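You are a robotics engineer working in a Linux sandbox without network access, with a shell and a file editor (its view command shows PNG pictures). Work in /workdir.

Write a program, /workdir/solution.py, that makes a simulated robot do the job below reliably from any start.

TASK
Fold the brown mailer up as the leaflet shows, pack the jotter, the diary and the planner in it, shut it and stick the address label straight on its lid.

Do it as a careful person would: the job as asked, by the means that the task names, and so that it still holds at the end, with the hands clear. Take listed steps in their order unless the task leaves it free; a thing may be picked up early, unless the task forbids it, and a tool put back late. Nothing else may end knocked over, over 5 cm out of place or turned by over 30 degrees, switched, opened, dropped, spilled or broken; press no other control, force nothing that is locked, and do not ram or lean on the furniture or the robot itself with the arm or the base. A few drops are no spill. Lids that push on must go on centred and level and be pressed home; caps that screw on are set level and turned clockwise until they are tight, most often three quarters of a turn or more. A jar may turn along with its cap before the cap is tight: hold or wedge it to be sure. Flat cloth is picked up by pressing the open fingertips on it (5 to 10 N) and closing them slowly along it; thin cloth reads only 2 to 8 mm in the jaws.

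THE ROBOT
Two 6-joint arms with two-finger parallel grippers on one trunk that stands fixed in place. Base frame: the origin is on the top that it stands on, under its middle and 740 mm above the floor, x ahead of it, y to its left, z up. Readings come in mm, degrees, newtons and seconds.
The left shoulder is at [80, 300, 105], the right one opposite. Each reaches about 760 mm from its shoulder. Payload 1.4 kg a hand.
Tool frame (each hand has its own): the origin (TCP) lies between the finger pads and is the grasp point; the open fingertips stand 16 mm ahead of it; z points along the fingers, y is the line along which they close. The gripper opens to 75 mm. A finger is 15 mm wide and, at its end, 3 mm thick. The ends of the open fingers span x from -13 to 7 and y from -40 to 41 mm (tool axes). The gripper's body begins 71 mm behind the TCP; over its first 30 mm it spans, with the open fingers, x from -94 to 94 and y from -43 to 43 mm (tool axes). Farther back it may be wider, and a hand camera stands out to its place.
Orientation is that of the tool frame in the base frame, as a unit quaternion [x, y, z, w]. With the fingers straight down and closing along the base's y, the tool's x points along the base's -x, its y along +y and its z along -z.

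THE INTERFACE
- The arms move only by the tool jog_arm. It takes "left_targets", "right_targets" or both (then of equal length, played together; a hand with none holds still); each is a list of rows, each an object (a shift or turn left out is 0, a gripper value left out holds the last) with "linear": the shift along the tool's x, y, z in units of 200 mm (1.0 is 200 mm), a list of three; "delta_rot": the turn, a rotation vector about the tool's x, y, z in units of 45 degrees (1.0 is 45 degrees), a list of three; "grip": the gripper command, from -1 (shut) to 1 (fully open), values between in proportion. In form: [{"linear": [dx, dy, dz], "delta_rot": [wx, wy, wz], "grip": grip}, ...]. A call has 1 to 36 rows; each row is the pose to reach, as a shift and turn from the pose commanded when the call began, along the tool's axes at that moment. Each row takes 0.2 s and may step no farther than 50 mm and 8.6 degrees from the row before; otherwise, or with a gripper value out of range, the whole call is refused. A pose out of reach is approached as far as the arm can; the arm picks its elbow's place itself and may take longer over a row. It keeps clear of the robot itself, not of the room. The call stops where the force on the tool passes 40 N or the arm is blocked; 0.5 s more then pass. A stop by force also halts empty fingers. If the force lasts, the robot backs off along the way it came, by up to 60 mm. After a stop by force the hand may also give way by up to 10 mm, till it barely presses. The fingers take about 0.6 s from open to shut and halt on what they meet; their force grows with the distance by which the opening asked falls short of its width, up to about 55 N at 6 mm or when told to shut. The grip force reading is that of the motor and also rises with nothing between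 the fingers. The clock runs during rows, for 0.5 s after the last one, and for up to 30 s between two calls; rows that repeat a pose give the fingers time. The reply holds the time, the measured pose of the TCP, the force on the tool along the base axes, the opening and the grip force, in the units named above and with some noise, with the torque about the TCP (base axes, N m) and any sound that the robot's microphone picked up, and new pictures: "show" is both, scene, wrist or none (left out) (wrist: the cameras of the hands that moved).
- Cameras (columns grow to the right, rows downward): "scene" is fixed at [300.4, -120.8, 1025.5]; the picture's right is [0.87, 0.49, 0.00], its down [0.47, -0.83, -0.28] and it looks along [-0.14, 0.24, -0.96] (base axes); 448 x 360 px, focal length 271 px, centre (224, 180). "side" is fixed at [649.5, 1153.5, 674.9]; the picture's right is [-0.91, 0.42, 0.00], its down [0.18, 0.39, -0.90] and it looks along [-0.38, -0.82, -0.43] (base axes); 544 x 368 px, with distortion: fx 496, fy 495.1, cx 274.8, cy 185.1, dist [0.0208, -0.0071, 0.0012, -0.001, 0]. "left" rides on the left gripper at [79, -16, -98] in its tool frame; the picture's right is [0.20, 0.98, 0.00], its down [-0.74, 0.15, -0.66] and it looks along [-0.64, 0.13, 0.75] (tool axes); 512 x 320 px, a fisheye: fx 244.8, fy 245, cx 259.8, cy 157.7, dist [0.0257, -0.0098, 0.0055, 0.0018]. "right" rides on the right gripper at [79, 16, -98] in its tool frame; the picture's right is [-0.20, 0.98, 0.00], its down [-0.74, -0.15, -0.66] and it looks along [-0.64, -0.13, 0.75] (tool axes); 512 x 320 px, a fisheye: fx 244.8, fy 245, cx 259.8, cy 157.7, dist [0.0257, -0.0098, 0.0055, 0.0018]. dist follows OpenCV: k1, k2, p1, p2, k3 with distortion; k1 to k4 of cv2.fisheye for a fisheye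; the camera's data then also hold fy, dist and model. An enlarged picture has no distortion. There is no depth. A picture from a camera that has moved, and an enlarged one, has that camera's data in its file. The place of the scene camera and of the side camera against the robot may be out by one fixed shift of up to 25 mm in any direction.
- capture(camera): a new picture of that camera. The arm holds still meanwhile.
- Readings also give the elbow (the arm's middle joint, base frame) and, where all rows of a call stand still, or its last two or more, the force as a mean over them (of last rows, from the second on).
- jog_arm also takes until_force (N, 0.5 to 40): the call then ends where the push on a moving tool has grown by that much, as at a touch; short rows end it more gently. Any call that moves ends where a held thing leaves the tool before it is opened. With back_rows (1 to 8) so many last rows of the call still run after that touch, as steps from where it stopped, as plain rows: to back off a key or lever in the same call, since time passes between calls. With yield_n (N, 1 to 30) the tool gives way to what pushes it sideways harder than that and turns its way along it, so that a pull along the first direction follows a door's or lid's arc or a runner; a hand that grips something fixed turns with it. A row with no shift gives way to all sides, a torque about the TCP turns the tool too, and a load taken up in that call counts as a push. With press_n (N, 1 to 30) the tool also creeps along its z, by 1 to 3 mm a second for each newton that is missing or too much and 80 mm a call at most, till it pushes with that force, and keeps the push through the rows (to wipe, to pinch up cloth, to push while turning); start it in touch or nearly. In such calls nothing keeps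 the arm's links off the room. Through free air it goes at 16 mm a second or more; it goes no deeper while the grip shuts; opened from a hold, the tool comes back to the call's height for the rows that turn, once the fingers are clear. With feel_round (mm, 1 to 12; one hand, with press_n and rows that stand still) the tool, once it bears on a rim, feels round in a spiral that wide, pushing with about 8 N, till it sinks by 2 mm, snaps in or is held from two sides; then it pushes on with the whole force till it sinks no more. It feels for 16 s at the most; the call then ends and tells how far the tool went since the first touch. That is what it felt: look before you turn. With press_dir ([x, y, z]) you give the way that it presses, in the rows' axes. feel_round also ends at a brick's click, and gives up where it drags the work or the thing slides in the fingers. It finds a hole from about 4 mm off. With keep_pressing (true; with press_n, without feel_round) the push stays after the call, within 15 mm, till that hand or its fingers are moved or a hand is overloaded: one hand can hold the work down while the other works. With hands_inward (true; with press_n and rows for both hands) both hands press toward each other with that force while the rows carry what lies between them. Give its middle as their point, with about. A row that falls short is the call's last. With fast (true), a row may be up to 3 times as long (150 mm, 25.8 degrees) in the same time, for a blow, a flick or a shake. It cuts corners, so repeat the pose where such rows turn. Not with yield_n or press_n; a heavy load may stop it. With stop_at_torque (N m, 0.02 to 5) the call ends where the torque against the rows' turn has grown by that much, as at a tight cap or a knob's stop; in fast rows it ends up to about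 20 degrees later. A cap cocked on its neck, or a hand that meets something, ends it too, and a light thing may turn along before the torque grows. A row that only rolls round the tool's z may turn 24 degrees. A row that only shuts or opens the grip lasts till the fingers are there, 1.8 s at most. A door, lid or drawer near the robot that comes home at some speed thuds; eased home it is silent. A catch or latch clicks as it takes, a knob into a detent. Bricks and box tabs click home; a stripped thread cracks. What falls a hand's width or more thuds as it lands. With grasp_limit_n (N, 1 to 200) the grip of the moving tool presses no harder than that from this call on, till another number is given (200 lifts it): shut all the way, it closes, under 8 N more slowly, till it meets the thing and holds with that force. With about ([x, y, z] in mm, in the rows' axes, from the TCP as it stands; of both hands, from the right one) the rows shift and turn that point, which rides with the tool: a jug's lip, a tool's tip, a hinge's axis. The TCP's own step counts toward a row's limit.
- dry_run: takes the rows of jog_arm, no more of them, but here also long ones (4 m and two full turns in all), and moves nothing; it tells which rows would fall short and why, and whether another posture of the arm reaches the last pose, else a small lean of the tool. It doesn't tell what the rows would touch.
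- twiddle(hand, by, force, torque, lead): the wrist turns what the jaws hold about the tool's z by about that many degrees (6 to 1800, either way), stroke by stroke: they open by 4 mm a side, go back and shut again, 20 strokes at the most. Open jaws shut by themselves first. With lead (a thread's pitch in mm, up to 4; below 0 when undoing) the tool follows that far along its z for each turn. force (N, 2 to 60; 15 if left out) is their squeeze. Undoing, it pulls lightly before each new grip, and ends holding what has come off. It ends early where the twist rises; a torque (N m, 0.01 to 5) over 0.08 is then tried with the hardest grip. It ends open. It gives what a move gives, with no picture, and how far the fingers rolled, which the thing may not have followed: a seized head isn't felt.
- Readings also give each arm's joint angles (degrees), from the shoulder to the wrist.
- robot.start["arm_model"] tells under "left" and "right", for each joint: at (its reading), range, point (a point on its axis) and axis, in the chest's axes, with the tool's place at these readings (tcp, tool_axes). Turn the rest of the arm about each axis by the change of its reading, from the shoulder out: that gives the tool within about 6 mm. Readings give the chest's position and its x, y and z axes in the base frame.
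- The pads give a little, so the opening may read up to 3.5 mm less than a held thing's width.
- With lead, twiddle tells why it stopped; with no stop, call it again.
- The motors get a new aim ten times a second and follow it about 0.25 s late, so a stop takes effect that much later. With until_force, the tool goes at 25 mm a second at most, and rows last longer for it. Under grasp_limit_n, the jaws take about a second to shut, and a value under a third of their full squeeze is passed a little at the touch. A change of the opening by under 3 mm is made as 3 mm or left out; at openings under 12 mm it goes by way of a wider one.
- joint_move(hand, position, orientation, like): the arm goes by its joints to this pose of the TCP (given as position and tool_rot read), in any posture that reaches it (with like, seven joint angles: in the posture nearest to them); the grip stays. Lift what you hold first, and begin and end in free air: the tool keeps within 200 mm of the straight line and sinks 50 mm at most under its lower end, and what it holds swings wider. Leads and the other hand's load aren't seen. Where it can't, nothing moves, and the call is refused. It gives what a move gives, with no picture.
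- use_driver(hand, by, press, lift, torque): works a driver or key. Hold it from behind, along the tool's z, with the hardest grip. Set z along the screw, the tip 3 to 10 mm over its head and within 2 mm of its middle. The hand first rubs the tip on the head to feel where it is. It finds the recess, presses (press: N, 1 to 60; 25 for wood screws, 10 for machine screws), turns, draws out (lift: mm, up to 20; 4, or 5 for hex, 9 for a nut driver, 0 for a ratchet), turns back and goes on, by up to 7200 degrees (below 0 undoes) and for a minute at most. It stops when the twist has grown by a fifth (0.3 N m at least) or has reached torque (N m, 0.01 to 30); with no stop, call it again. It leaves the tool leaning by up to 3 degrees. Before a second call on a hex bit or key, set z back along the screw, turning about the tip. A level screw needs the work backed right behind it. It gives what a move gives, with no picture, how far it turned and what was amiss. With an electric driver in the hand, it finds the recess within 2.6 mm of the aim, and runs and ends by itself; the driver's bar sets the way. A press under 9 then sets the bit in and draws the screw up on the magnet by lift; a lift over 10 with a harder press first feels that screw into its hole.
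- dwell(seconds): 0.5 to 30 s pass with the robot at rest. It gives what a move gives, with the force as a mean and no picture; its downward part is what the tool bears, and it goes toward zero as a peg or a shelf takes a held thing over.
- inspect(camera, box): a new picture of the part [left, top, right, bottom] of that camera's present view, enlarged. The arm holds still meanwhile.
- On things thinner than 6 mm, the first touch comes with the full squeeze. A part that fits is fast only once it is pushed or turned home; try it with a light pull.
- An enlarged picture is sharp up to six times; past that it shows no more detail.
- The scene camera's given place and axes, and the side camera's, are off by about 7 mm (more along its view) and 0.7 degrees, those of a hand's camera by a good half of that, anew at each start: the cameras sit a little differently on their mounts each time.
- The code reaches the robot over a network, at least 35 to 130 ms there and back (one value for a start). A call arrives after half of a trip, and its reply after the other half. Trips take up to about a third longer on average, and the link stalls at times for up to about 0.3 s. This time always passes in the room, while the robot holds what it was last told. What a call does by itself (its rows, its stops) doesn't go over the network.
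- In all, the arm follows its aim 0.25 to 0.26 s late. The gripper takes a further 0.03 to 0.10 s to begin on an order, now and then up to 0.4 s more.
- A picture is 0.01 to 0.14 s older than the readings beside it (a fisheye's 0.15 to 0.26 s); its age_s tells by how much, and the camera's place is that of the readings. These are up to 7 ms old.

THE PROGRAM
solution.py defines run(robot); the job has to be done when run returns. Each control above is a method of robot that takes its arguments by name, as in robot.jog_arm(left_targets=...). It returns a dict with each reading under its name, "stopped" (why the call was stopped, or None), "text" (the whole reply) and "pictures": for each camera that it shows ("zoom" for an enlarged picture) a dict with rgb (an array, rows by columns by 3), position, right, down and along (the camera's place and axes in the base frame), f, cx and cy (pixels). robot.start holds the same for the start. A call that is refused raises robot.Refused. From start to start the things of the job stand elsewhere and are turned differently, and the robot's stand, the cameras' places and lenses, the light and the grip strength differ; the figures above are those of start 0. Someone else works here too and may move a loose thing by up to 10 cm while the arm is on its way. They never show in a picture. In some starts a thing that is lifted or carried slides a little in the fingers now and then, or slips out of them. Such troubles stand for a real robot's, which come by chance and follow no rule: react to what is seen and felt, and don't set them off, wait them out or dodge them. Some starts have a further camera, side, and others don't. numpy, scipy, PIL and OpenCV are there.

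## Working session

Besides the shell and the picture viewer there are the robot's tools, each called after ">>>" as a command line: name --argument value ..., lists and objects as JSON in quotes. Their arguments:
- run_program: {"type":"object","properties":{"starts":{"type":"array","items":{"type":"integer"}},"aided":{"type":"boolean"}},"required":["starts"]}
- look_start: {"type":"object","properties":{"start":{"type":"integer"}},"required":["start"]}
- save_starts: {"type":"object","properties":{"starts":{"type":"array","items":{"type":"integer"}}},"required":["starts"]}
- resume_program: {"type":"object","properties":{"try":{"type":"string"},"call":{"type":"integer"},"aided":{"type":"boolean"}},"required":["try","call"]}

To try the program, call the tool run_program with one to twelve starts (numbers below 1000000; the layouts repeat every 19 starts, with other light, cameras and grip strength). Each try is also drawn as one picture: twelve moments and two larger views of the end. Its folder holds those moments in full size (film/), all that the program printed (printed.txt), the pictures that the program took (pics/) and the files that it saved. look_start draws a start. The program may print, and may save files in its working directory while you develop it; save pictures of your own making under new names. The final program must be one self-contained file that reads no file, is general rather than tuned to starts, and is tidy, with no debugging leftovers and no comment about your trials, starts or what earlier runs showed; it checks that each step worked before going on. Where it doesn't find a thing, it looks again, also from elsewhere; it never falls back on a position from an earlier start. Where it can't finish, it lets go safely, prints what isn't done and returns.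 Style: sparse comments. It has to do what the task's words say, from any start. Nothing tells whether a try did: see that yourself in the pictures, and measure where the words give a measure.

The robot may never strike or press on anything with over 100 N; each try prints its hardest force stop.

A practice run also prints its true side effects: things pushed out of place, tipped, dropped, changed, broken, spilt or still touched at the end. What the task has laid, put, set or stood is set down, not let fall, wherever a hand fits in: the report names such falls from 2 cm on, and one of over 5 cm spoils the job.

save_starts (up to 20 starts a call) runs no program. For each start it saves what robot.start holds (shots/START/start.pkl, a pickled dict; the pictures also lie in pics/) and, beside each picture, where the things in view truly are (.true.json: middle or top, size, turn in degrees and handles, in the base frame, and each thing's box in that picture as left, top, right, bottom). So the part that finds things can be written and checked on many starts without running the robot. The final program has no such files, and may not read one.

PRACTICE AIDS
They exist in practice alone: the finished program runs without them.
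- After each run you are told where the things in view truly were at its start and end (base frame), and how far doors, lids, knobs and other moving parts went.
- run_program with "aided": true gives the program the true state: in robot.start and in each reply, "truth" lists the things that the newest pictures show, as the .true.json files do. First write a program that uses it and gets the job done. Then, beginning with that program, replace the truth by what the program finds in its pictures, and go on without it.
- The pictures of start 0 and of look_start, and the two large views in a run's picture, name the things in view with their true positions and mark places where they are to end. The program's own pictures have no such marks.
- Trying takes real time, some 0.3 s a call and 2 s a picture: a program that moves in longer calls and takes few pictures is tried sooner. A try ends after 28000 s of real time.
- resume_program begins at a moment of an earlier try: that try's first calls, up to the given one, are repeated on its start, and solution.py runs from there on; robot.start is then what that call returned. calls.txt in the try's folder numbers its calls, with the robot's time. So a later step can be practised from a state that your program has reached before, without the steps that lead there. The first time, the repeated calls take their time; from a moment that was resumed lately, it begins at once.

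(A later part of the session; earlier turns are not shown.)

```bash
cd /workdir && cat src/base.py src/kin.py src/solids.py src/mailer.py
```

```text
import math
import numpy as np
import cv2
from scipy.spatial.transform import Rotation as Rot
from scipy.optimize import least_squares

EX, EY, EZ = np.eye(3)
DOWN = np.diag([-1.0, 1.0, -1.0])
JOINTS = [0, 1, 3, 4, 5, 6]


def vec(*a):
    return np.array(a, float)


def unit(v):
    v = np.asarray(v, float)
    return v / np.linalg.norm(v)


def rot(axis, deg):
    x, y, z = axis
    c, s = math.cos(math.radians(deg)), math.sin(math.radians(deg))
    k = 1 - c
    return np.array([[c + x * x * k, x * y * k - z * s, x * z * k + y * s],
                     [x * y * k + z * s, c + y * y * k, y * z * k - x * s],
                     [x * z * k - y * s, y * z * k + x * s, c + z * z * k]])


def rotvec(R):
    return np.degrees(Rot.from_matrix(R).as_rotvec())


def from_rotvec(w):
    a = float(np.linalg.norm(w))
    return rot(np.asarray(w) / a, a) if a > 1e-9 else np.eye(3)


def pose(p=(0, 0, 0), R=None):
    T = np.eye(4)
    T[:3, 3] = p
    if R is not None:
        T[:3, :3] = R
    return T


def inv(T):
    return pose(-T[:3, :3].T @ T[:3, 3], T[:3, :3].T)


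def apply(T, P):
    return np.asarray(P, float) @ T[:3, :3].T + T[:3, 3]


def hinge(point, axis, deg):
    R = rot(axis, deg)
    return pose(point - R @ point, R)


def blend(A, B, t):
    w = rotvec(A[:3, :3].T @ B[:3, :3])
    return pose(A[:3, 3] + t * (B[:3, 3] - A[:3, 3]), A[:3, :3] @ from_rotvec(t * w))


def gap(A, B):
    return np.linalg.norm(A[:3, 3] - B[:3, 3]), np.linalg.norm(rotvec(A[:3, :3].T @ B[:3, :3]))


def wrap(a, period=360.0):
    return (a + period / 2) % period - period / 2


def aim(z, x=None, y=None):
    """Tool axes with the fingers along z, and x or y as near as may be to the one given."""
    z = unit(z)
    if x is not None:
        y = unit(np.cross(z, x))
    x = unit(np.cross(y, z))
    return np.column_stack([x, np.cross(z, x), z])


def shift(T, d):
    return pose(T[:3, 3] + d, T[:3, :3])


def flat_pose(x, y, yaw, z=0.0):
    return pose((x, y, z), rot(EZ, yaw))


def heading(v):
    return math.degrees(math.atan2(v[1], v[0]))


def yaw_of(T):
    return heading(T[:3, 1]) - 90


def toward(az, lean, roll=0):
    """Fingers leaning from straight down toward an azimuth; at roll 0 the camera trails them."""
    return rot(EZ, az) @ rot(EY, -lean) @ DOWN @ rot(EZ, roll)


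def tip_at(p, R, part=(-2, 0, 16)):
    return pose(np.asarray(p, float) - R @ np.asarray(part, float), R)
def spin(axis, radians):
    i, j = (axis + 1) % 3, (axis + 2) % 3
    R = np.zeros(np.shape(radians) + (3, 3))
    R[..., axis, axis] = 1
    R[..., i, i] = R[..., j, j] = np.cos(radians)
    R[..., j, i], R[..., i, j] = np.sin(radians), -np.sin(radians)
    return R


class Kinematics:
    """One arm: a turn, three pitch joints, a side swing and a roll. Poses and angles may be stacked."""

    def __init__(self, model, chest):
        at = np.array(model['at'])[JOINTS]
        self.lo, self.hi = np.array(model['range'])[JOINTS].T
        self.square = vec(0, 0, 90, 90, 90, 0)
        T, points, axes = np.eye(4), [], []
        for j, change in zip(JOINTS, self.square - at):
            point, axis = model['point'][j] + chest, unit(model['axis'][j])
            points.append(apply(T, point))
            axes.append(T[:3, :3] @ axis)
            T = T @ hinge(point, axis, change)
        tcp = apply(T, model['tcp'] + chest)
        self.foot = vec(*points[0][:2], 0)
        self.sign = np.sign([axes[0][2], axes[4][0], axes[5][2]])
        wrist = vec(points[5][0], points[5][1], points[4][2])
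        corners = [complex(p[0] - self.foot[0], p[2]) for p in (*points[1:4], wrist)]
        self.shoulder, self.links = corners[0], np.diff(corners)
        self.wrist = DOWN @ (wrist - tcp)

    def skeleton(self, q):
        """Shoulder, elbow, pitch joint and wrist."""
        d = np.radians(np.asarray(q, float) - self.square)
        steps = self.links * np.exp(-1j * np.cumsum(d[..., 1:4], -1))
        c = self.shoulder + np.cumsum(np.concatenate([0 * steps[..., :1], steps], -1), -1)
        az = self.sign[0] * d[..., :1]
        return self.foot + np.stack([c.real * np.cos(az), c.real * np.sin(az), c.imag], -1)

    def forward(self, q):
        d = np.radians(np.asarray(q, float) - self.square)
        R = (spin(2, self.sign[0] * d[..., 0]) @ spin(1, d[..., 1:4].sum(-1)) @ spin(0, self.sign[1] * d[..., 4])
             @ spin(2, self.sign[2] * d[..., 5]) @ DOWN)
        T = np.zeros(d.shape[:-1] + (4, 4))
        T[..., :3, :3], T[..., :3, 3], T[..., 3, 3] = R, self.skeleton(q)[..., 3, :] - R @ self.wrist, 1
        return T

    def inverse(self, T):
        """Joint angles, and what is left of the arm's stretch."""
        T = np.asarray(T)
        w = T[..., :3, 3] + T[..., :3, :3] @ self.wrist - self.foot
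        az = np.arctan2(w[..., 1], w[..., 0])
        R = T[..., :3, :3] @ DOWN
        c, s = np.cos(az)[..., None], np.sin(az)[..., None]
        x, y, z = c * R[..., 0, :] + s * R[..., 1, :], c * R[..., 1, :] - s * R[..., 0, :], R[..., 2, :]
        pitch, swing, roll = np.arctan2(x[..., 2], z[..., 2]), -np.arcsin(np.clip(y[..., 2], -1, 1)), np.arctan2(y[..., 0], y[..., 1])
        span = np.hypot(w[..., 0], w[..., 1]) + 1j * w[..., 2] - self.links[2] * np.exp(-1j * pitch) - self.shoulder
        a, b, reach = *np.abs(self.links[:2]), np.abs(span)
        upper = np.angle(span) + np.arccos(np.clip((a * a + reach ** 2 - b * b) / (2 * a * reach), -1, 1))
        fore = np.angle(span - a * np.exp(1j * upper))
        first, second = np.angle(self.links[0]) - upper, np.angle(self.links[1]) - fore
        d = np.stack([self.sign[0] * az, first, second - first, pitch - second, self.sign[1] * swing, self.sign[2] * roll], -1)
        return self.square + np.degrees(d), (a + b - 6 - reach) / 2
def hand_balls(side, opening):
    """The hand as balls (x, y, z, radius) in tool axes."""
    finger = np.array([(-2, 2, 10, 7), (-6, 3, -3, 10), (-8, 5, -20, 13), (-28, 6, -24, 12), (-10, 10, -42, 16),
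                       (-38, 10, -44, 16), (-66, 11, -52, 14)], float) + (0, opening / 2, 0, 0)
    half, s = max(31, opening / 2 + 17), -1 if side == 'left' else 1
    body = [(x, y, -72, 18) for x in (-78, -44, -10) for y in np.linspace(-half, half, 4)]
    rest = [(-44, 0, -100, 33), (-44, 0, -135, 34), (-44, 0, -166, 36),
            (15, 5 * s, -116, 10), (50, 11 * s, -112, 10), (86, 17 * s, -105, 19)]
    return np.vstack([finger, finger * (1, -1, 1, 1), body, rest])


def moved(T, balls):
    centres = balls[:, :3] @ np.swapaxes(T[..., :3, :3], -1, -2) + T[..., None, :3, 3]
    return np.concatenate([centres, np.broadcast_to(balls[:, 3:], centres.shape[:-1] + (1,))], -1)


def link_balls(kin, q):
    p = kin.skeleton(q)
    t = np.linspace(0, 1, 8)[:, None]
    centres = np.concatenate([p[..., i, None, :] + u * (p[..., i + 1, None, :] - p[..., i, None, :])
                              for i, u in ((0, t[2:]), (1, t[1:]), (2, t[3::4]))], -2)
    return np.concatenate([centres, np.full(centres.shape[:-1] + (1,), 40.0)], -1)


def ball_gap(a, b):
    d = np.linalg.norm(a[..., :, None, :3] - b[:, :3], axis=-1) - a[..., :, None, 3] - b[:, 3]
    return d.min((-1, -2))


def prism(T, outline, low, high):
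    """The planes of a convex outline, raised from low to high in the frame T: twelve sides, then two faces."""
    hull = cv2.convexHull(np.array(outline, np.float32))[:, 0].astype(float)
    hull, sides = np.resize(hull, (12, 2)), np.resize(np.roll(hull, -1, 0) - hull, (12, 2))
    flat = sides[:, ::-1] * (1, -1) / np.linalg.norm(sides, axis=1)[:, None]
    normals = np.vstack([np.c_[flat, np.zeros(12)], EZ, -EZ]) @ T[:3, :3].T
    return np.c_[normals, np.r_[(flat * hull).sum(1), high, -low] + normals @ T[:3, 3]]


def block(T, x, y, low, high):
    return prism(T, [(x[0], y[0]), (x[1], y[0]), (x[1], y[1]), (x[0], y[1])], low, high)


def post(p, r, high):
    return prism(pose((*p[:2], 0)), [(r * math.cos(a), r * math.sin(a)) for a in np.arange(8) * math.pi / 4], 0, high)


def solid_gaps(solids, balls):
    """The clearance between the balls and each solid."""
    planes = np.asarray(solids, np.float32).transpose(1, 0, 2)
    points = balls[..., :3].astype(np.float32)
    d = [points @ p[:, :3].T - p[:, 3] for p in planes]
    side, face = np.maximum.reduce(d[:12]), np.maximum(d[12], d[13])
    depth = np.hypot(np.maximum(side, 0), np.maximum(face, 0)) + np.minimum(np.maximum(side, face), 0)
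    return (depth - balls[..., 3:]).min(-2)
CARD = 3.0
BROWN = vec(0.16, 0.22)


def mirrored(half):
    return half + [(x, -y) for x, y in half[::-1]]


def mailer_panels():
    """Each panel: its parent, its crease (a point, and the axis that folds it in) and its outline on the flat blank."""
    notch = [(124 - 11 * math.cos(a), 11 * math.sin(a)) for a in np.radians([15, 45, 70, 90])]
    round_end = [(-275 - 22 * math.sin(a), 60.3 + 22 * math.cos(a)) for a in np.radians([90, 68, 45, 22, 0])]
    wing = [(-126.5, 87.5), (-128, 96), (-132, 105), (-139, 114.5), (-149, 124), (-162, 134.5), (-176, 143),
            (-212, 143), (-232, 87.5)]
    ear = [(62, 95), (122, 95), (119.5, 125), (105.5, 149.5), (65.5, 149.5), (62, 146)]
    inner = [(56.2, 169.8), (53.3, 233), (42, 233), (41, 235.7), (22, 235.7), (21, 233)]
    inner += [(-x, y) for x, y in inner[::-1]]
    panels = {
        'base': (None, None, None, mirrored([(-59, 98), (59, 98)])),
        'front': ('base', (59, 0), -EY, mirrored(notch + [(124, 95), (59, 95)])),
        'back': ('base', (-59, 0), EY, mirrored([(-124, 95), (-59, 95)])),
        'lid': ('back', (-124, 0), EY, mirrored([(-239, 87.5), (-124, 87.5)])),
        'tuck': ('lid', (-239, 0), EY, mirrored(round_end + [(-239, 82.3)])),
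    }
    for s, tag in ((1, '+'), (-1, '-')):
        for name, parent, y, outline in (
                ('front ear', 'front', 95, ear),
                ('back ear', 'back', 95, [(-x, y) for x, y in ear]),
                ('wing', 'lid', 87.5, wing),
                ('outer', 'base', 98, [(-60.5, 98), (60.5, 98), (60.5, 163.3), (-60.5, 163.3)]),
                ('top', 'outer' + tag, 163.3, [(-56.5, 163.3), (56.5, 163.3), (56.5, 169.8), (-56.5, 169.8)]),
                ('inner', 'top' + tag, 169.8, inner)):
            panels[name + tag] = (parent, (0, s * y), s * EX, [(u, s * v) for u, v in outline])
    return panels


PANELS = mailer_panels()


def panel_poses(M, folds):
    """Where each panel's flat coordinates lie, for the mailer's pose M and the creases' angles."""
    out = {}
    for name, (parent, point, axis, _) in PANELS.items():
        out[name] = M if parent is None else out[parent] @ hinge(vec(*point, CARD / 2), axis, folds.get(name, 0.0))
    return out


def inside(outline, P):
    """Which of the points lie within the outline."""
    hit = np.zeros(P.shape[:-1], bool)
    for (x0, y0), (x1, y1) in zip(outline, outline[1:] + outline[:1]):
        if y0 != y1:
            hit ^= ((y0 > P[..., 1]) != (y1 > P[..., 1])) & (P[..., 0] < x0 + (P[..., 1] - y0) * (x1 - x0) / (y1 - y0))
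    return hit


def rim(name, spacing):
    """Points along a panel's outline, with outward normals."""
    outline = np.array(PANELS[name][3], float)
    after = np.roll(outline, -1, 0)
    turn = np.sign(np.sum(outline[:, 0] * after[:, 1] - outline[:, 1] * after[:, 0]))
    points, normals = [], []
    for a, b in zip(outline, after):
        length = np.linalg.norm(b - a)
        n = max(1, round(length / spacing))
        for t in (np.arange(n) + 0.5) / n:
            points.append([*(a + t * (b - a)), 0])
            normals.append(turn * vec(b[1] - a[1], a[0] - b[0], 0) / length)
    return np.array(points), np.array(normals)


def cut_edges(name):
    """The part of a panel's rim that is cut, not creased."""
    points, normals = rim(name, 5)
    cut = np.ones(len(points), bool)
    for other, (parent, _, axis, outline) in PANELS.items():
        if name == parent or other == PANELS[name][0]:
            cut &= ~inside(outline, points + normals)
    return points, normals, cut


RIMS = {name: cut_edges(name) for name in PANELS}
CORNERS = {name: np.array([(*p, CARD / 2) for p in stepped_outline]) for name, stepped_outline in
           ((name, [a + t * (b - a) for a, b in zip(np.array(p[3], float), np.roll(p[3], -1, 0))
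                    for t in np.arange(0, 1, 1 / math.ceil(np.linalg.norm(b - a) / 30))]) for name, p in PANELS.items())}
```

```bash
cd /workdir && cat src/camera.py src/fit.py src/eyes.py
```

```text
def log_colour(rgb):
    """Red over green, green over blue, and brightness, all as logarithms."""
    f = np.log(cv2.GaussianBlur(np.asarray(rgb, np.float32), (0, 0), 0.8) + 8)
    return np.dstack([f[..., 0] - f[..., 1], f[..., 1] - f[..., 2], f[..., 1]])


def colour_cast(rgb):
    tints = log_colour(rgb)[..., :2].reshape(-1, 2)
    grey = np.zeros(2)
    for reach in (0.16, 0.1, 0.06):
        grey = np.median(tints[np.linalg.norm(tints - grey, axis=1) < reach], 0)
    return grey


class View:
    """A picture with its camera. T takes camera axes (right, down, along) to the base frame."""

    def __init__(self, pic, grey=(0, 0)):
        self.rgb = np.asarray(pic['rgb'])
        axes = np.column_stack([pic['right'], pic['down'], pic['along']])
        self.T = self.given = pose(pic['position'], Rot.from_matrix(axes).as_matrix())
        self.f = vec(pic['f'], pic.get('fy', pic['f']))
        self.c = vec(pic['cx'], pic['cy']) - 0.5
        self.model, self.dist = pic.get('model'), pic.get('dist')
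        colour = log_colour(self.rgb)
        self.tint, self.light = colour[..., :2] - np.float32(grey), np.ascontiguousarray(colour[..., 2])
        self.brown = self.tint @ np.float32(BROWN / (BROWN @ BROWN))
        astray = np.abs(self.tint @ np.float32(unit(BROWN[::-1] * (1, -1))))
        self.card = np.clip(np.minimum((self.brown - 0.35) / 0.35, (0.11 - astray) / 0.04), 0, 1)
        self.clear = (self.rgb.max(2) > 14).astype(np.float32)

    def project(self, P, T=None):
        p = apply(inv(self.T if T is None else T), P)
        x, y, z = p[..., 0], p[..., 1], p[..., 2]
        if self.model == 'fisheye':
            r = np.hypot(x, y) + 1e-9
            a = np.minimum(np.arctan2(r, z), 1.6)
            k = a * (1 + sum(d * a ** (2 * i + 2) for i, d in enumerate(self.dist))) / r
            u, v = k * x, k * y
        else:
            u, v = x / np.maximum(z, 1), y / np.maximum(z, 1)
        return np.stack([u, v], -1) * self.f + self.c

    def sample(self, image, uv):
        uv = np.clip(uv, -1e4, 1e4).astype(np.float32)
        flat = uv.reshape(-1, uv.shape[-2], 2)
        return cv2.remap(image, flat[..., 0], flat[..., 1], cv2.INTER_LINEAR).reshape(uv.shape[:-1] + image.shape[2:])

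    def hide(self, balls):
        """Marks what lies behind the balls as not seen."""
        turn = np.linspace(0, 2 * math.pi, 12, endpoint=False)[:, None]
        for *centre, r in balls:
            ray = centre - self.T[:3, 3]
            if ray @ self.T[:3, 2] > r:
                a = unit(np.cross(ray, self.T[:3, 0]))
                ring = centre + r * (np.cos(turn) * a + np.sin(turn) * np.cross(unit(ray), a))
                cv2.fillConvexPoly(self.clear, np.clip(self.project(ring), -5e3, 5e3).round().astype(np.int32), 0)
def silhouette(view, C, M, folds, shrink):
    """The mailer as the camera at C would see it, in a picture made so many times smaller."""
    h, w = view.card.shape
    image = np.zeros((h, w), np.uint8)
    for name, T in panel_poses(M, folds).items():
        uv = np.clip(view.project(apply(T, CORNERS[name]), C), -2e3, 2e3)
        cv2.fillPoly(image, [np.round(uv * 16).astype(np.int32)], 255, cv2.LINE_AA, 4)
    return reduced(image, shrink).astype(np.float32) / 255


def reduced(image, shrink):
    return cv2.resize(image, None, fx=1 / shrink, fy=1 / shrink, interpolation=cv2.INTER_AREA)


def align(view, state, n, blurs=(20, 10, 4)):
    """Lays the silhouette on the brown in the picture. state(u) gives camera, mailer and folds for n unit errors."""
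    u = np.zeros(n)
    for blur in blurs:
        shrink = max(2, blur // 2)
        card, clear = reduced(view.card, shrink), reduced(view.clear, shrink)

        def errors(u):
            image = (silhouette(view, *state(u), shrink) - card) * clear
            return np.r_[cv2.GaussianBlur(image, (0, 0), blur / shrink).ravel() * shrink / 8, 0.5 * u]

        u = descend(errors, u, 8, 0.05 + blur / 100)
    return u


def descend(errors, u, rounds, step):
    e = errors(u)
    for _ in range(rounds):
        J = np.column_stack([(errors(u + d) - e) / step for d in step * np.eye(len(u))])
        move = -np.linalg.solve(J.T @ J, J.T @ e)
        trials = [(errors(u + k * move), k) for k in (0.5, 1, 2)]
        better, k = min(trials, key=lambda t: t[0] @ t[0])
        if better @ better >= e @ e:
            break
        u, e = u + k * move, better
        if np.abs(k * move).max() < 0.02:
            break
    return u


def overlap(view, C, M, folds):
    """How much of the mailer's silhouette is in sight, and how much of that is brown."""
    model = silhouette(view, C, M, folds, 2)
    seen = model * reduced(view.clear, 2)
    return seen.sum() / (model.sum() + 1), (seen * reduced(view.card, 2)).sum() / (seen.sum() + 1)


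def first_card(poses, eye, P):
    """How far beyond each point the ray from the eye first meets card: below 0 in front of it, inf for none."""
    rays = P - eye
    length = np.linalg.norm(rays, axis=1)
    nearest = np.full(len(P), np.inf)
    for name, T in poses.items():
        e, d = apply(inv(T), eye), rays @ T[:3, :3]
        t = (CARD / 2 - e[2]) / np.where(np.abs(d[:, 2]) < 1e-6, 1e-6, d[:, 2])
        hit = inside(PANELS[name][3], e + t[:, None] * d) & (t > 0)
        nearest = np.where(hit, np.minimum(nearest, (t - 1) * length), nearest)
    return nearest


class Edges:
    """The mailer's outline against what is not card, as expected in a view and as found there."""

    def __init__(self, view, C, M, folds, reach):
        self.view, eye, poses = view, C[:3, 3], panel_poses(M, folds)
        local, owner, P, N, along = [], [], [], [], []
        for i, (name, T) in enumerate(poses.items()):
            points, normals, _ = RIMS[name]
            e = apply(inv(T), eye)
            points = points + np.outer((((e - points) * normals).sum(1) > 0) != (e[2] > CARD / 2), CARD * EZ)
            local.append(points)
            owner += [i] * len(points)
            P.append(apply(T, points))
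            N.append(normals @ T[:3, :3].T)
            along.append(np.cross(normals, EZ) @ T[:3, :3].T)
        local, owner, P, N, along = np.vstack(local), np.array(owner), np.vstack(P), np.vstack(N), np.vstack(along)
        out = np.cross(along, P - eye)
        out *= (np.sign((out * N).sum(1)) / np.linalg.norm(out, axis=1))[:, None]
        keep = np.isinf(first_card(poses, eye, P + 2.5 * out)) & np.isinf(first_card(poses, eye, P + 6 * out))
        keep &= np.isfinite(first_card(poses, eye, P - 5 * out))
        uv = view.project(P, C)
        n = view.project(P + along, C) - uv
        n = n[:, ::-1] * (1, -1) / (np.linalg.norm(n, axis=1)[:, None] + 1e-9)
        scale = ((view.project(P + out, C) - uv) * n).sum(1)
        n *= np.sign(scale)[:, None]
        keep &= view.sample(view.clear, uv[:, None] + np.array([-4, 0, 4])[:, None] * n[:, None]).min(1) > 0.9
        self.expected, t = int(keep.sum()), np.arange(-reach - 2, reach + 2.1, 0.5)
        line = uv[:, None] + t[:, None] * n[:, None]
        brown = np.clip(view.sample(view.brown, line), -0.2, 1.3)
        drop, t = (brown[:, :-8] - brown[:, 8:]) * (view.sample(view.clear, line[:, 4:-4]) > 0.9), t[4:-4]
        at = (drop * (1 - 0.3 * (t / reach) ** 2)).argmax(1)
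        peak = drop[np.arange(len(at)), at]
        weight = np.maximum(drop - 0.6 * peak[:, None], 0) * (np.abs(t - t[at, None]) < 3) + 1e-9
        keep &= peak > 0.35
        self.found = (uv + ((weight * t).sum(1) / weight.sum(1))[:, None] * n)[keep]
        self.local, self.owner, self.normals, self.scale = local[keep], owner[keep], n[keep], np.abs(scale[keep])

    def errors(self, C, poses):
        """In pixels."""
        T = np.array(list(poses.values()))[self.owner]
        P = np.einsum('nij,nj->ni', T[:, :3, :3], self.local) + T[:, :3, 3]
        return ((self.view.project(P, C) - self.found) * self.normals).sum(1)


def tamed(e, scale):
    return np.sign(e) * scale * np.sqrt(np.log1p((e / scale) ** 2))


def refine(view, state, u, reaches=(8, 4, 3)):
    for reach in reaches:
        edges = Edges(view, *state(u), reach)

        def errors(u):
            C, M, folds = state(u)
            return np.r_[tamed(edges.errors(C, panel_poses(M, folds)), reach / 4) / 2, u]

        u = descend(errors, u, 5, 0.002)
    C, M, folds = state(u)
    edges.good = int((np.abs(edges.errors(C, panel_poses(M, folds))) < 1.3).sum())
    return u, edges


def nudged(T, u):
    return pose(T[:3, 3] + u[:3], from_rotvec(u[3:]) @ T[:3, :3])
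BOOK = vec(54, 85, 16)
ARM_ERRORS = np.array([1, 1.5, 1.5, 2, 3, 4, 7, 7, 5, 0.5, 0.8, 3, 3, 7, 0.4, 0.4, 0.4])
SCENE_ERRORS = vec(15, 15, 18, 0.7, 0.7, 0.7)


class Eyes:
    def __init__(self, rig):
        self.rig, pictures = rig, rig.start['pictures']
        self.grey = {name: colour_cast(pic['rgb']) for name, pic in pictures.items()}
        self.wide, self.scene_fix = View(pictures['scene']), np.eye(4)
        self.cameras = {arm: inv(arm.shown) @ View(pictures[arm.side]).T for arm in rig.arms}
        self.fixed = np.vstack([[(0, 0, 10, 58)], [(0, 0, z, 38) for z in range(30, 800, 35)], *rig.columns.values()])

    def scene(self, points=None, border=25):
        """The scene camera's picture, enlarged around the points."""
        if points is None:
            pic = self.rig.call('capture', camera='scene')['pictures']['scene']
        else:
            uv = self.wide.project(points, self.scene_fix @ self.wide.T)
            size = vec(*self.wide.card.shape[::-1])
            half = size * np.clip(((np.ptp(uv, axis=0) + border * self.wide.f / 500) / size).max(), 1 / 6, 1) / 2
            centre = np.clip((uv.min(0) + uv.max(0)) / 2, half, size - half)
            box = np.r_[centre - half, centre + half].round().astype(int).tolist()
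            pic = self.rig.call('inspect', camera='scene', box=box)['pictures']['zoom']
        view = View(pic, self.grey['scene'])
        view.T = self.scene_fix @ view.given
        view.hide(np.vstack([self.fixed] + [arm.balls() + (0, 0, 0, 8) for arm in self.rig.arms]))
        return view

    def hand(self, arm):
        view = View(self.rig.call('capture', camera=arm.side)['pictures'][arm.side], self.grey[arm.side])
        view.arm, view.q, view.T = arm, arm.q, self.camera(arm, arm.q)
        own = moved(arm.T, hand_balls(arm.side, arm.opening)[:26]) + (0, 0, 0, 3)
        view.hide(np.vstack([self.fixed, own, arm.other.balls() + (0, 0, 0, 8)]))
        return view

    def camera(self, arm, q):
        return arm.forward(q) @ self.cameras[arm] @ arm.mount

    def viewpoints(self, arm, M, count):
        """Postures, as unlike as may be, in which the hand camera looks down at the blank."""
        q = np.random.default_rng(0).uniform(arm.kin.lo + 10, arm.kin.hi - 10, (300000, 6))
        T = arm.forward(q)
        C = T @ self.cameras[arm]
        ray = M[:3, 3] - C[:, :3, 3]
        far = np.linalg.norm(ray, axis=1)
        good = (far < 380) & ((ray * C[:, :3, 2]).sum(1) > 0.93 * far) & (ray[:, 2] < -0.5 * far) & (C[:, 2, 3] > 160)
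        q = q[good & (T[:, 2, 3] > 70) & (T[:, 2, 3] < 240) & (T[:, 2, 2] < 0) & (T[:, 0, 3] > 190)][:400]
        q = q[arm.clearance(q, self.rig.solids()) > 45]
        picked = [arm.q]
        for _ in range(count):
            picked.append(q[np.linalg.norm((q[:, None] - picked) * (2, 1, 1, 1, 1, 0.5), axis=2).min(1).argmax()])
        todo, at = picked[1:], arm.q
        while todo:
            at = todo.pop(int(np.argmin([np.linalg.norm((p - at) * arm.SPEED) for p in todo])))
            yield arm.forward(at)

    def adjust(self, M, scene, sights, u):
        """Fits the errors of both arms and of the cameras so that all pictures of the flat blank agree."""
        def take(u):
            for arm, p in zip(self.rig.arms, u[:34].reshape(2, -1) * ARM_ERRORS):
                arm.offsets, arm.mount = p[:6], pose(p[11:14], from_rotvec(p[14:]))
                arm.place = pose(arm.kin.foot + p[6:9], from_rotvec((*p[9:11], 0))) @ pose(-arm.kin.foot)
            self.scene_fix = nudged(scene.view.given, u[34:40] * SCENE_ERRORS) @ inv(scene.view.given)
            return M @ flat_pose(*u[40:] * self.freedom)

        def errors(u):
            poses = dict.fromkeys(PANELS, take(u))
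            parts = [e.errors(self.camera(e.view.arm, e.view.q), poses) for e in sights]
            return np.concatenate([tamed(e, 2) / 5 for e in parts]
                                  + [tamed(scene.errors(self.scene_fix @ scene.view.given, poses), 1) / 1.5, u])

        u = descend(errors, u, 12, 0.002)
        return u, take(u)

    freedom = vec(50, 50, 10)

    def table_edge(self, views):
        """Where, ahead of the robot, all pictures show a straight border in the table's plane."""
        xs, ys = np.arange(280.0, 480.0), np.arange(-250.0, 500.0, 5)
        best = []
        for slant in np.linspace(-0.024, 0.024, 9):
            grid = np.stack(np.broadcast_arrays(xs[:, None] + slant * (ys - 100), ys, 0.0), -1)
            score = np.zeros(len(xs) - 4)
            for view in views:
                uv = view.project(grid)
                light, seen = view.sample(view.light, uv), view.sample(view.clear * (view.card < 0.3), uv) > 0.9
                step = np.clip(light[4:] - light[:-4], -0.15, 0.15) * (seen[4:] & seen[:-4])
                score += np.abs(step.reshape(len(score), -1, 10).sum(2)).sum(1)
            best.append(((score - np.median(score)).max(), xs[score.argmax() + 2]))
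        return max(best)[1]
```

```bash
cd /workdir && cat src/arm.py src/dev.py src/dev2.py mk.py
```

```text
class Trouble(Exception):
    pass


class Arm:
    """Poses are the true ones: the motors' readings, corrected by the offsets that the hand camera has shown."""

    SPEED = vec(1, 1, 1, 0.6, 0.6, 0.4)

    def __init__(self, rig, side):
        self.rig, self.side = rig, side
        self.kin = Kinematics(rig.start['arm_model'][side], np.array(rig.start['chest position']))
        self.offsets, self.place, self.mount = np.zeros(6), np.eye(4), np.eye(4)
        self.load = np.zeros((0, 4))
        self.read(rig.start)
        self.told, self.goal = self.shown, self.T

    def read(self, reply):
        s = self.side + '_'
        if s + 'position' in reply:
            self.shown = pose(reply[s + 'position'], Rot.from_quat(reply[s + 'tool_rot']).as_matrix())
            self.q = self.kin.inverse(self.shown)[0]
            self.force, self.opening = np.array(reply[s + 'contact_force']), reply[s + 'opening']

    @property
    def T(self):
        return self.forward(self.q)

    def forward(self, q):
        return self.place @ self.kin.forward(q + self.offsets)

    def solve(self, G):
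        """The motors' angles for a pose, and their margin to the limits (below 0: out of reach)."""
        q, stretch = self.kin.inverse(inv(self.place) @ np.asarray(G))
        q = q - self.offsets
        return q, np.minimum(stretch, np.minimum(q - self.kin.lo, self.kin.hi - q).min(-1))

    def balls(self, q=None, opening=None):
        q = self.q if q is None else q
        hand = np.vstack([hand_balls(self.side, self.opening if opening is None else opening), self.load])
        return np.concatenate([moved(self.forward(q), hand), link_balls(self.kin, q + self.offsets)], -2)

    def clearance(self, q, solids, opening=None):
        balls = self.balls(q, opening)
        others = np.vstack([self.other.balls(), self.rig.columns[self.other.side]])
        own = ball_gap(balls[..., :-15, :], self.rig.columns[self.side])
        return np.minimum(np.minimum(solid_gaps(solids, balls).min(-1), own), ball_gap(balls, others) - 15)

    def rows(self, path, widths):
        """Rows for the true poses, cut up where a step would be too long."""
        aims = self.kin.forward(self.solve(path)[0])
        at, out = self.told, []
        for G, width in zip(aims, widths):
            d, a = gap(at, G)
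            n = max(1, math.ceil(d / 48), math.ceil(a / 8.3))
            out += [(blend(at, G, (i + 1) / n), width) for i in range(n)]
            at = G
        return out

    def follow(self, path, widths=None, hold=0, **how):
        return self.rig.jog({self: (path, widths)}, hold, **how)

    def line(self, *goals, step=15, turn=6, width=None, hold=0, **how):
        path = stepped([self.goal, *goals], step, turn)
        return self.follow(path, [width] * len(path), hold, **how)

    def grip(self, width, **how):
        self.follow([self.goal], [width], **how)
        return self.opening

    def settle(self, within=1.5, times=3):
        for _ in range(times):
            d, a = gap(self.T, self.goal)
            if d < within and a < within:
                break
            self.told = self.shown
            self.follow([self.goal], hold=1)

    def route(self, q0, q1, solids, opening):
        """A way through joint space that keeps its distance, by two trees grown toward each other."""
        ends = np.array([q0, q1])
        room = self.clearance(ends, solids, opening) - 1

        def length(a, b):
            return np.linalg.norm((a - b) * self.SPEED, axis=-1)

        def free(a, b):
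            q = np.linspace(a, b, 2 + int(length(a, b) / 1.5))
            need = np.minimum(25, (room + 0.8 * np.maximum(length(q[:, None], ends) - 2, 0)).min(-1))
            bad = self.clearance(q, solids, opening) < need
            return q[:bad.argmax()] if bad.any() else q, not bad.any()

        way = [q0, q1] if free(q0, q1)[1] else None
        trees, random = ([[q0]], [[q1]]), np.random.default_rng(0)
        for i in range(400):
            if way:
                break
            target = q0 + random.random() * (q1 - q0) + random.normal(size=6) * (8 + i / 10) / self.SPEED
            target = np.clip(target, self.kin.lo + 5, self.kin.hi - 5)
            branches = []
            for tree in trees[::1 if i % 2 else -1]:
                branch = tree[length(np.array([b[-1] for b in tree]), target).argmin()]
                part, reached = free(branch[-1], target)
                if len(part) < 3 and not reached:
                    break
                target = part[-1]
                tree.append(branch + [target])
                branches.append(tree[-1])
            if len(branches) == 2 and reached:
                way = trees[0][-1] + trees[1][-1][-2::-1]
        if not way:
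            raise Trouble(f'no free way for the {self.side} arm')
        for _ in range(3 if len(way) > 2 else 0):
            fine = np.vstack([np.linspace(a, b, 3, endpoint=False) for a, b in zip(way, way[1:])] + [way[-1]])[::-1]
            way, i = [fine[0]], 0
            while i < len(fine) - 1:
                i = next((j for j in range(len(fine) - 1, i + 1, -1) if free(fine[i], fine[j])[1]), i + 1)
                way.append(fine[i])
        return way if np.allclose(way[0], q0) else way[::-1]

    def travel(self, G, width=None):
        q1, margin = self.solve(G)
        if margin < 0:
            raise Trouble(f'out of reach for the {self.side} arm')
        if width is not None and abs(width - self.opening) > 4:
            self.grip(width)
        self.told = self.shown
        way = self.route(self.q, q1, self.rig.solids(), self.opening)
        path = []
        for a, b in zip(way, way[1:]):
            n = 2 + int(np.abs((b - a) * self.SPEED).max() / 2.5)
            path += list(self.forward(a + (b - a) * np.sin(np.linspace(0, math.pi / 2, n)[1:, None]) ** 2))
        if not self.follow(path):
            raise Trouble(f'the {self.side} arm was stopped on its way')
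        self.settle(2.5, 2)

    def eased(self, G, margin=7):
        """The pose, leaned outward about the TCP as far as the wrist needs."""
        for _ in range(3):
            over = self.solve(G)[0][3] - self.kin.hi[3] + margin
            if over > 0:
                across = unit(np.cross(G[:3, 3] - self.kin.foot, EZ))
                G = pose(G[:3, 3], rot(across, 0.8 * over) @ G[:3, :3])
        return G

    def withdraw(self, distance=50, width=None):
        self.line(self.eased(self.goal @ pose((0, 0, -distance))), width=width)


def stepped(poses, step, turn):
    path = []
    for A, B in zip(poses, poses[1:]):
        d, a = gap(A, B)
        n = max(1, math.ceil(d / step), math.ceil(a / turn))
        path += [blend(A, B, (i + 1) / n) for i in range(n)]
    return path


class Rig:
    def __init__(self, robot):
        self.robot, self.start = robot, robot.start
        self.left, self.right = self.arms = Arm(self, 'left'), Arm(self, 'right')
        self.left.other, self.right.other = self.right, self.left
        self.columns = {a.side: np.array([(*a.kin.foot[:2], z, 60) for z in (20, 60, 100)]) for a in self.arms}

    def call(self, name, **arguments):
        reply = getattr(self.robot, name)(**arguments)
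        for arm in self.arms:
            arm.read(reply)
        return reply

    def jog(self, moves, hold=0, **how):
        """Plays each arm's path; tells whether they came to their ends."""
        plans = {arm: arm.rows(path, widths or [None] * len(path)) for arm, (path, widths) in moves.items()}
        n = max(map(len, plans.values())) + hold
        for i in range(0, n, 36):
            targets = {}
            for arm, plan in plans.items():
                part, back = (plan + plan[-1:] * n)[i:min(n, i + 36)], inv(arm.told)
                targets[arm.side + '_targets'] = [
                    {'linear': ((back @ G)[:3, 3] / 200).tolist(), 'delta_rot': (rotvec((back @ G)[:3, :3]) / 45).tolist(),
                     **({} if w is None else {'grip': float(np.clip(w / 37.5 - 1, -1, 1))})} for G, w in part]
                arm.told, arm.goal = part[-1][0], moves[arm][0][-1]
            self.reply = self.call('jog_arm', **targets, **how)
            if self.reply['stopped'] or any('out of reach' in key for key in self.reply):
                for arm in plans:
                    arm.told, arm.goal = arm.shown, arm.T
                return False
        return True
import pickle, io, os, time


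class Recorder:
    def __init__(self, robot):
        self.r = robot
        self.start = robot.start
        self.Refused = robot.Refused
        self.log = [('start', {}, self.slim(robot.start))]
        self.last = robot.start
        self.n = 0
        self.out = open('log.txt', 'w')

    def slim(self, r):
        r = dict(r)
        if r.get('pictures'):
            r['pictures'] = {c: {k: v for k, v in p.items() if k != 'rgb'} for c, p in r['pictures'].items()}
        return r

    def __getattr__(self, name):
        def call(**kw):
            self.n += 1
            r = getattr(self.r, name)(**kw)
            self.log.append((name, kw, self.slim(r)))
            self.last = r
            return r
        return call

    def say(self, *a):
        print(f'[{self.n + OFFSET}]', *[np.round(x, 1).tolist() if isinstance(x, np.ndarray) else round(x, 1) if isinstance(x, float) else x for x in a], file=self.out, flush=True)

    def close(self):
        pickle.dump(self.log, open('log.pkl', 'wb'))
        self.out.close()


def short_truth(r):
    out = []
    for t in r.get('truth', []):
        n = t['name']
        if n == 'brown mailer':
            out.insert(0, f"M{[int(v) for v in t['centre']]} yaw{t['yaw']:.0f} tilt{t['tilt']}")
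        elif n.startswith('brown mailer') and 'now' in t:
            if abs(t['now']) > 0.6:
                out.append(''.join(w[0] for w in n.split()[2:]).upper() + f"={t['now']:.0f}")
    return ' '.join(out)
import base64, traceback
TRUE_NAMES = {'front wall': 'front', 'back wall': 'back', 'lid': 'lid', 'tuck': 'tuck', 'lid tuck': 'tuck', 'tuck flap': 'tuck'}
for _w, _s in (('right', '+'), ('left', '-')):
    for _a, _b in (('front ear', 'front ear'), ('back ear', 'back ear'), ('outer wall', 'outer'), ('wall top', 'top'), ('inner wall', 'inner'), ('lid wing', 'wing')):
        TRUE_NAMES[f'{_w} {_a}'] = _b + _s


def true_state(truth, M0, folds0):
    folds, lines, centre, yaw = dict(folds0), [], None, None
    for t in truth:
        n = t['name']
        if n == 'brown mailer':
            centre, yaw = np.array(t['centre']), t['yaw'] - 90
        elif n.startswith('brown mailer') and 'now' in t:
            k = TRUE_NAMES.get(n[13:]) or ('tuck' if 'tuck' in n else 'lid')
            folds[k] = t['now']
            lines.append((k, np.array(t['pivot']), np.array(t['axis'])))

    def make(p):
        return pose(p[:3], from_rotvec(p[3:]) @ M0[:3, :3])

    def errors(p):
        M = make(p)
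        P = panel_poses(M, folds)
        out = [0.01 * (p[:3] - M0[:3, 3]), 0.01 * p[3:]]
        if centre is not None:
            out.append(apply(M, (0, 0, 1.5)) - centre)
        for k, pivot, axis in lines:
            parent, point, a, _ = PANELS[k]
            a = P[parent][:3, :3] @ a
            out += [np.cross(apply(P[parent], (*point, 1.5)) - pivot, a), 80 * (a - axis)]
        return np.concatenate(out)
    fit = least_squares(errors, np.r_[M0[:3, 3], 0.01, 0.01, 0.01], loss='soft_l1')
    return make(fit.x), folds, [l[0] for l in lines]



def brief(folds, names=None):
    return ' '.join(f"{''.join(w[0] for w in k.split())}{k[-1] if k[-1] in '+-' else ''}={v:.0f}".replace('t=', 'tk=') for k, v in folds.items() if abs(v) > 2 and (names is None or k in names))


def where(M):
    tilt = rotvec(level(M)[:3, :3].T @ M[:3, :3])
    return f'({M[0, 3]:.0f},{M[1, 3]:.0f},{M[2, 3]:.0f}) {wrap(yaw_of(M)):.0f} t{tilt[0]:.0f},{tilt[1]:.0f}'


class DevJob(Job):
    def __init__(self, robot):
        self.say, self.shots, self.gauge = robot.say, [], np.eye(4)
        super().__init__(robot)

    def note(self, *a):
        self.say('#', *a)

    def call(self, name, **kw):
        r = super().call(name, **kw)
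        if r.get('truth'):
            self.truth = r['truth']
        if name in ('jog_arm', 'joint_move'):
            extra = {k[:20]: str(v)[:90] for k, v in r.items() if not k.startswith(('left_', 'right_', 'chest', 'text', 'truth', 'pictures', 'clock', 'left joints', 'right joints')) and v}
            for h in self.arms:
                if h.side + '_targets' in kw or kw.get('hand') == h.side:
                    self.say('!' if extra else h.side[0], r['clock'], np.round(h.T[:3, 3]).astype(int), 'e', np.round(h.T[:3, 3] - h.goal[:3, 3]).astype(int), round(gap(h.T, h.goal)[1]), 'F', np.round(h.force).astype(int), 'o', h.opening, extra or '')
        return r

    def thing(self, name):
        return next((t for t in self.truth if t['name'] == name), None)

    def survey(self):
        super().survey()
        self.eyes.scene()
        t = self.thing('brown mailer')
        self.gauge = self.M @ inv(flat_pose(*t['centre'][:2], t['yaw'] - 90))
        self.note('gauge', where(self.gauge))

    def find_books(self):
        self.eyes.scene()
        for n in ('jotter', 'diary', 'planner'):
            t = self.thing(n)
            self.books[n] = self.gauge @ flat_pose(*t['centre'][:2], t['yaw'], t['centre'][2] - 8)

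    def look(self, *free, tilted=False):
        P = np.vstack([apply(T, CORNERS[n]) for n, T in panel_poses(self.M, self.folds).items()])
        view = self.eyes.scene(P)
        before = self.M, dict(self.folds)
        M, folds, names = true_state(self.truth, inv(self.gauge) @ self.M, self.folds)
        self.M, self.folds = self.gauge @ M, folds
        self.note('look', self.robot.n + OFFSET + 1, 'was', where(before[0]), 'is', where(self.M), brief(folds, names))
        self.shots.append(dict(n=self.robot.n + OFFSET + 1, stage=self.stage, T=view.T, clear=np.packbits(view.clear > .5), grey=self.eyes.grey['scene'], before=before, M=self.M, folds=dict(folds), names=names, free=free, tilted=tilted))

    KEEP = ('offsets', 'place', 'mount', 'told', 'goal', 'load', 'shown', 'q', 'opening', 'force')

    def state(self):
        own = {k: v for k, v in self.__dict__.items() if k not in ('robot', 'start', 'left', 'right', 'arms', 'eyes', 'say', 'shots', 'reply', 'truth')}
        return pickle.dumps((own, [{k: getattr(a, k) for k in self.KEEP} for a in self.arms], self.eyes.scene_fix))

    def restore(self, data):
        own, arms, self.eyes.scene_fix = pickle.loads(data)
        self.__dict__.update(own)
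        for a, d in zip(self.arms, arms):
            a.__dict__.update(d)


def run(robot):
    rec = Recorder(robot)
    saved, job = {}, None
    if RESUME:
        rec.start = pickle.loads(base64.b64decode(FIRST))
        for p in rec.start['pictures'].values():
            p['rgb'] = cv2.imdecode(p['rgb'], 1)
    try:
        job = DevJob(rec)
        if RESUME:
            job.restore(base64.b64decode(RESUME))
        for i, (step, *args) in enumerate(job.steps()):
            if i < BEGIN:
                continue
            saved[i] = (rec.n + OFFSET, job.state())
            if i >= END:
                break
            job.stage = step.__name__ + str(args or '')
            rec.say('#### stage', i, job.stage)
            step(*args)
        else:
            saved[i + 1] = (rec.n + OFFSET, job.state())
    except Exception:
        rec.say('#', traceback.format_exc()[-500:])
        print('EXC')
    finally:
        first = {k: v for k, v in rec.start.items() if k != 'truth'}
        first['pictures'] = {c: {**p, 'rgb': cv2.imencode('.jpg', np.asarray(p['rgb']))[1]} for c, p in first['pictures'].items()}
        pickle.dump((saved, first, job.shots if job else []), open('ck.pkl', 'wb'))
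        rec.close()
"""mk.py [end] | mk.py run begin [end] : dev build"""
import sys,pickle,base64,glob,py_compile
a=sys.argv[1:]
head='RESUME=FIRST=None; OFFSET=BEGIN=0; END=%d\n'%(int(a[0]) if len(a)==1 else 99)
if len(a)>=2:
    d=sorted(glob.glob(f'runs/{a[0]}*'))[-1]; saved,first,_=pickle.load(open(d+'/ck.pkl','rb')); n,state=saved[int(a[1])]
    head=f'RESUME={base64.b64encode(state)!r}\nFIRST={base64.b64encode(pickle.dumps(first))!r}\nOFFSET={n}; BEGIN={a[1]}; END={a[2] if len(a)>2 else 99}\n'
    print('try',d[5:],'call',n)
open('solution.py','w').write(head+'\n\n'.join(open(f'src/{f}.py').read() for f in 'base kin solids mailer camera fit arm eyes job dev dev2'.split()))
py_compile.compile('solution.py',doraise=True)
```

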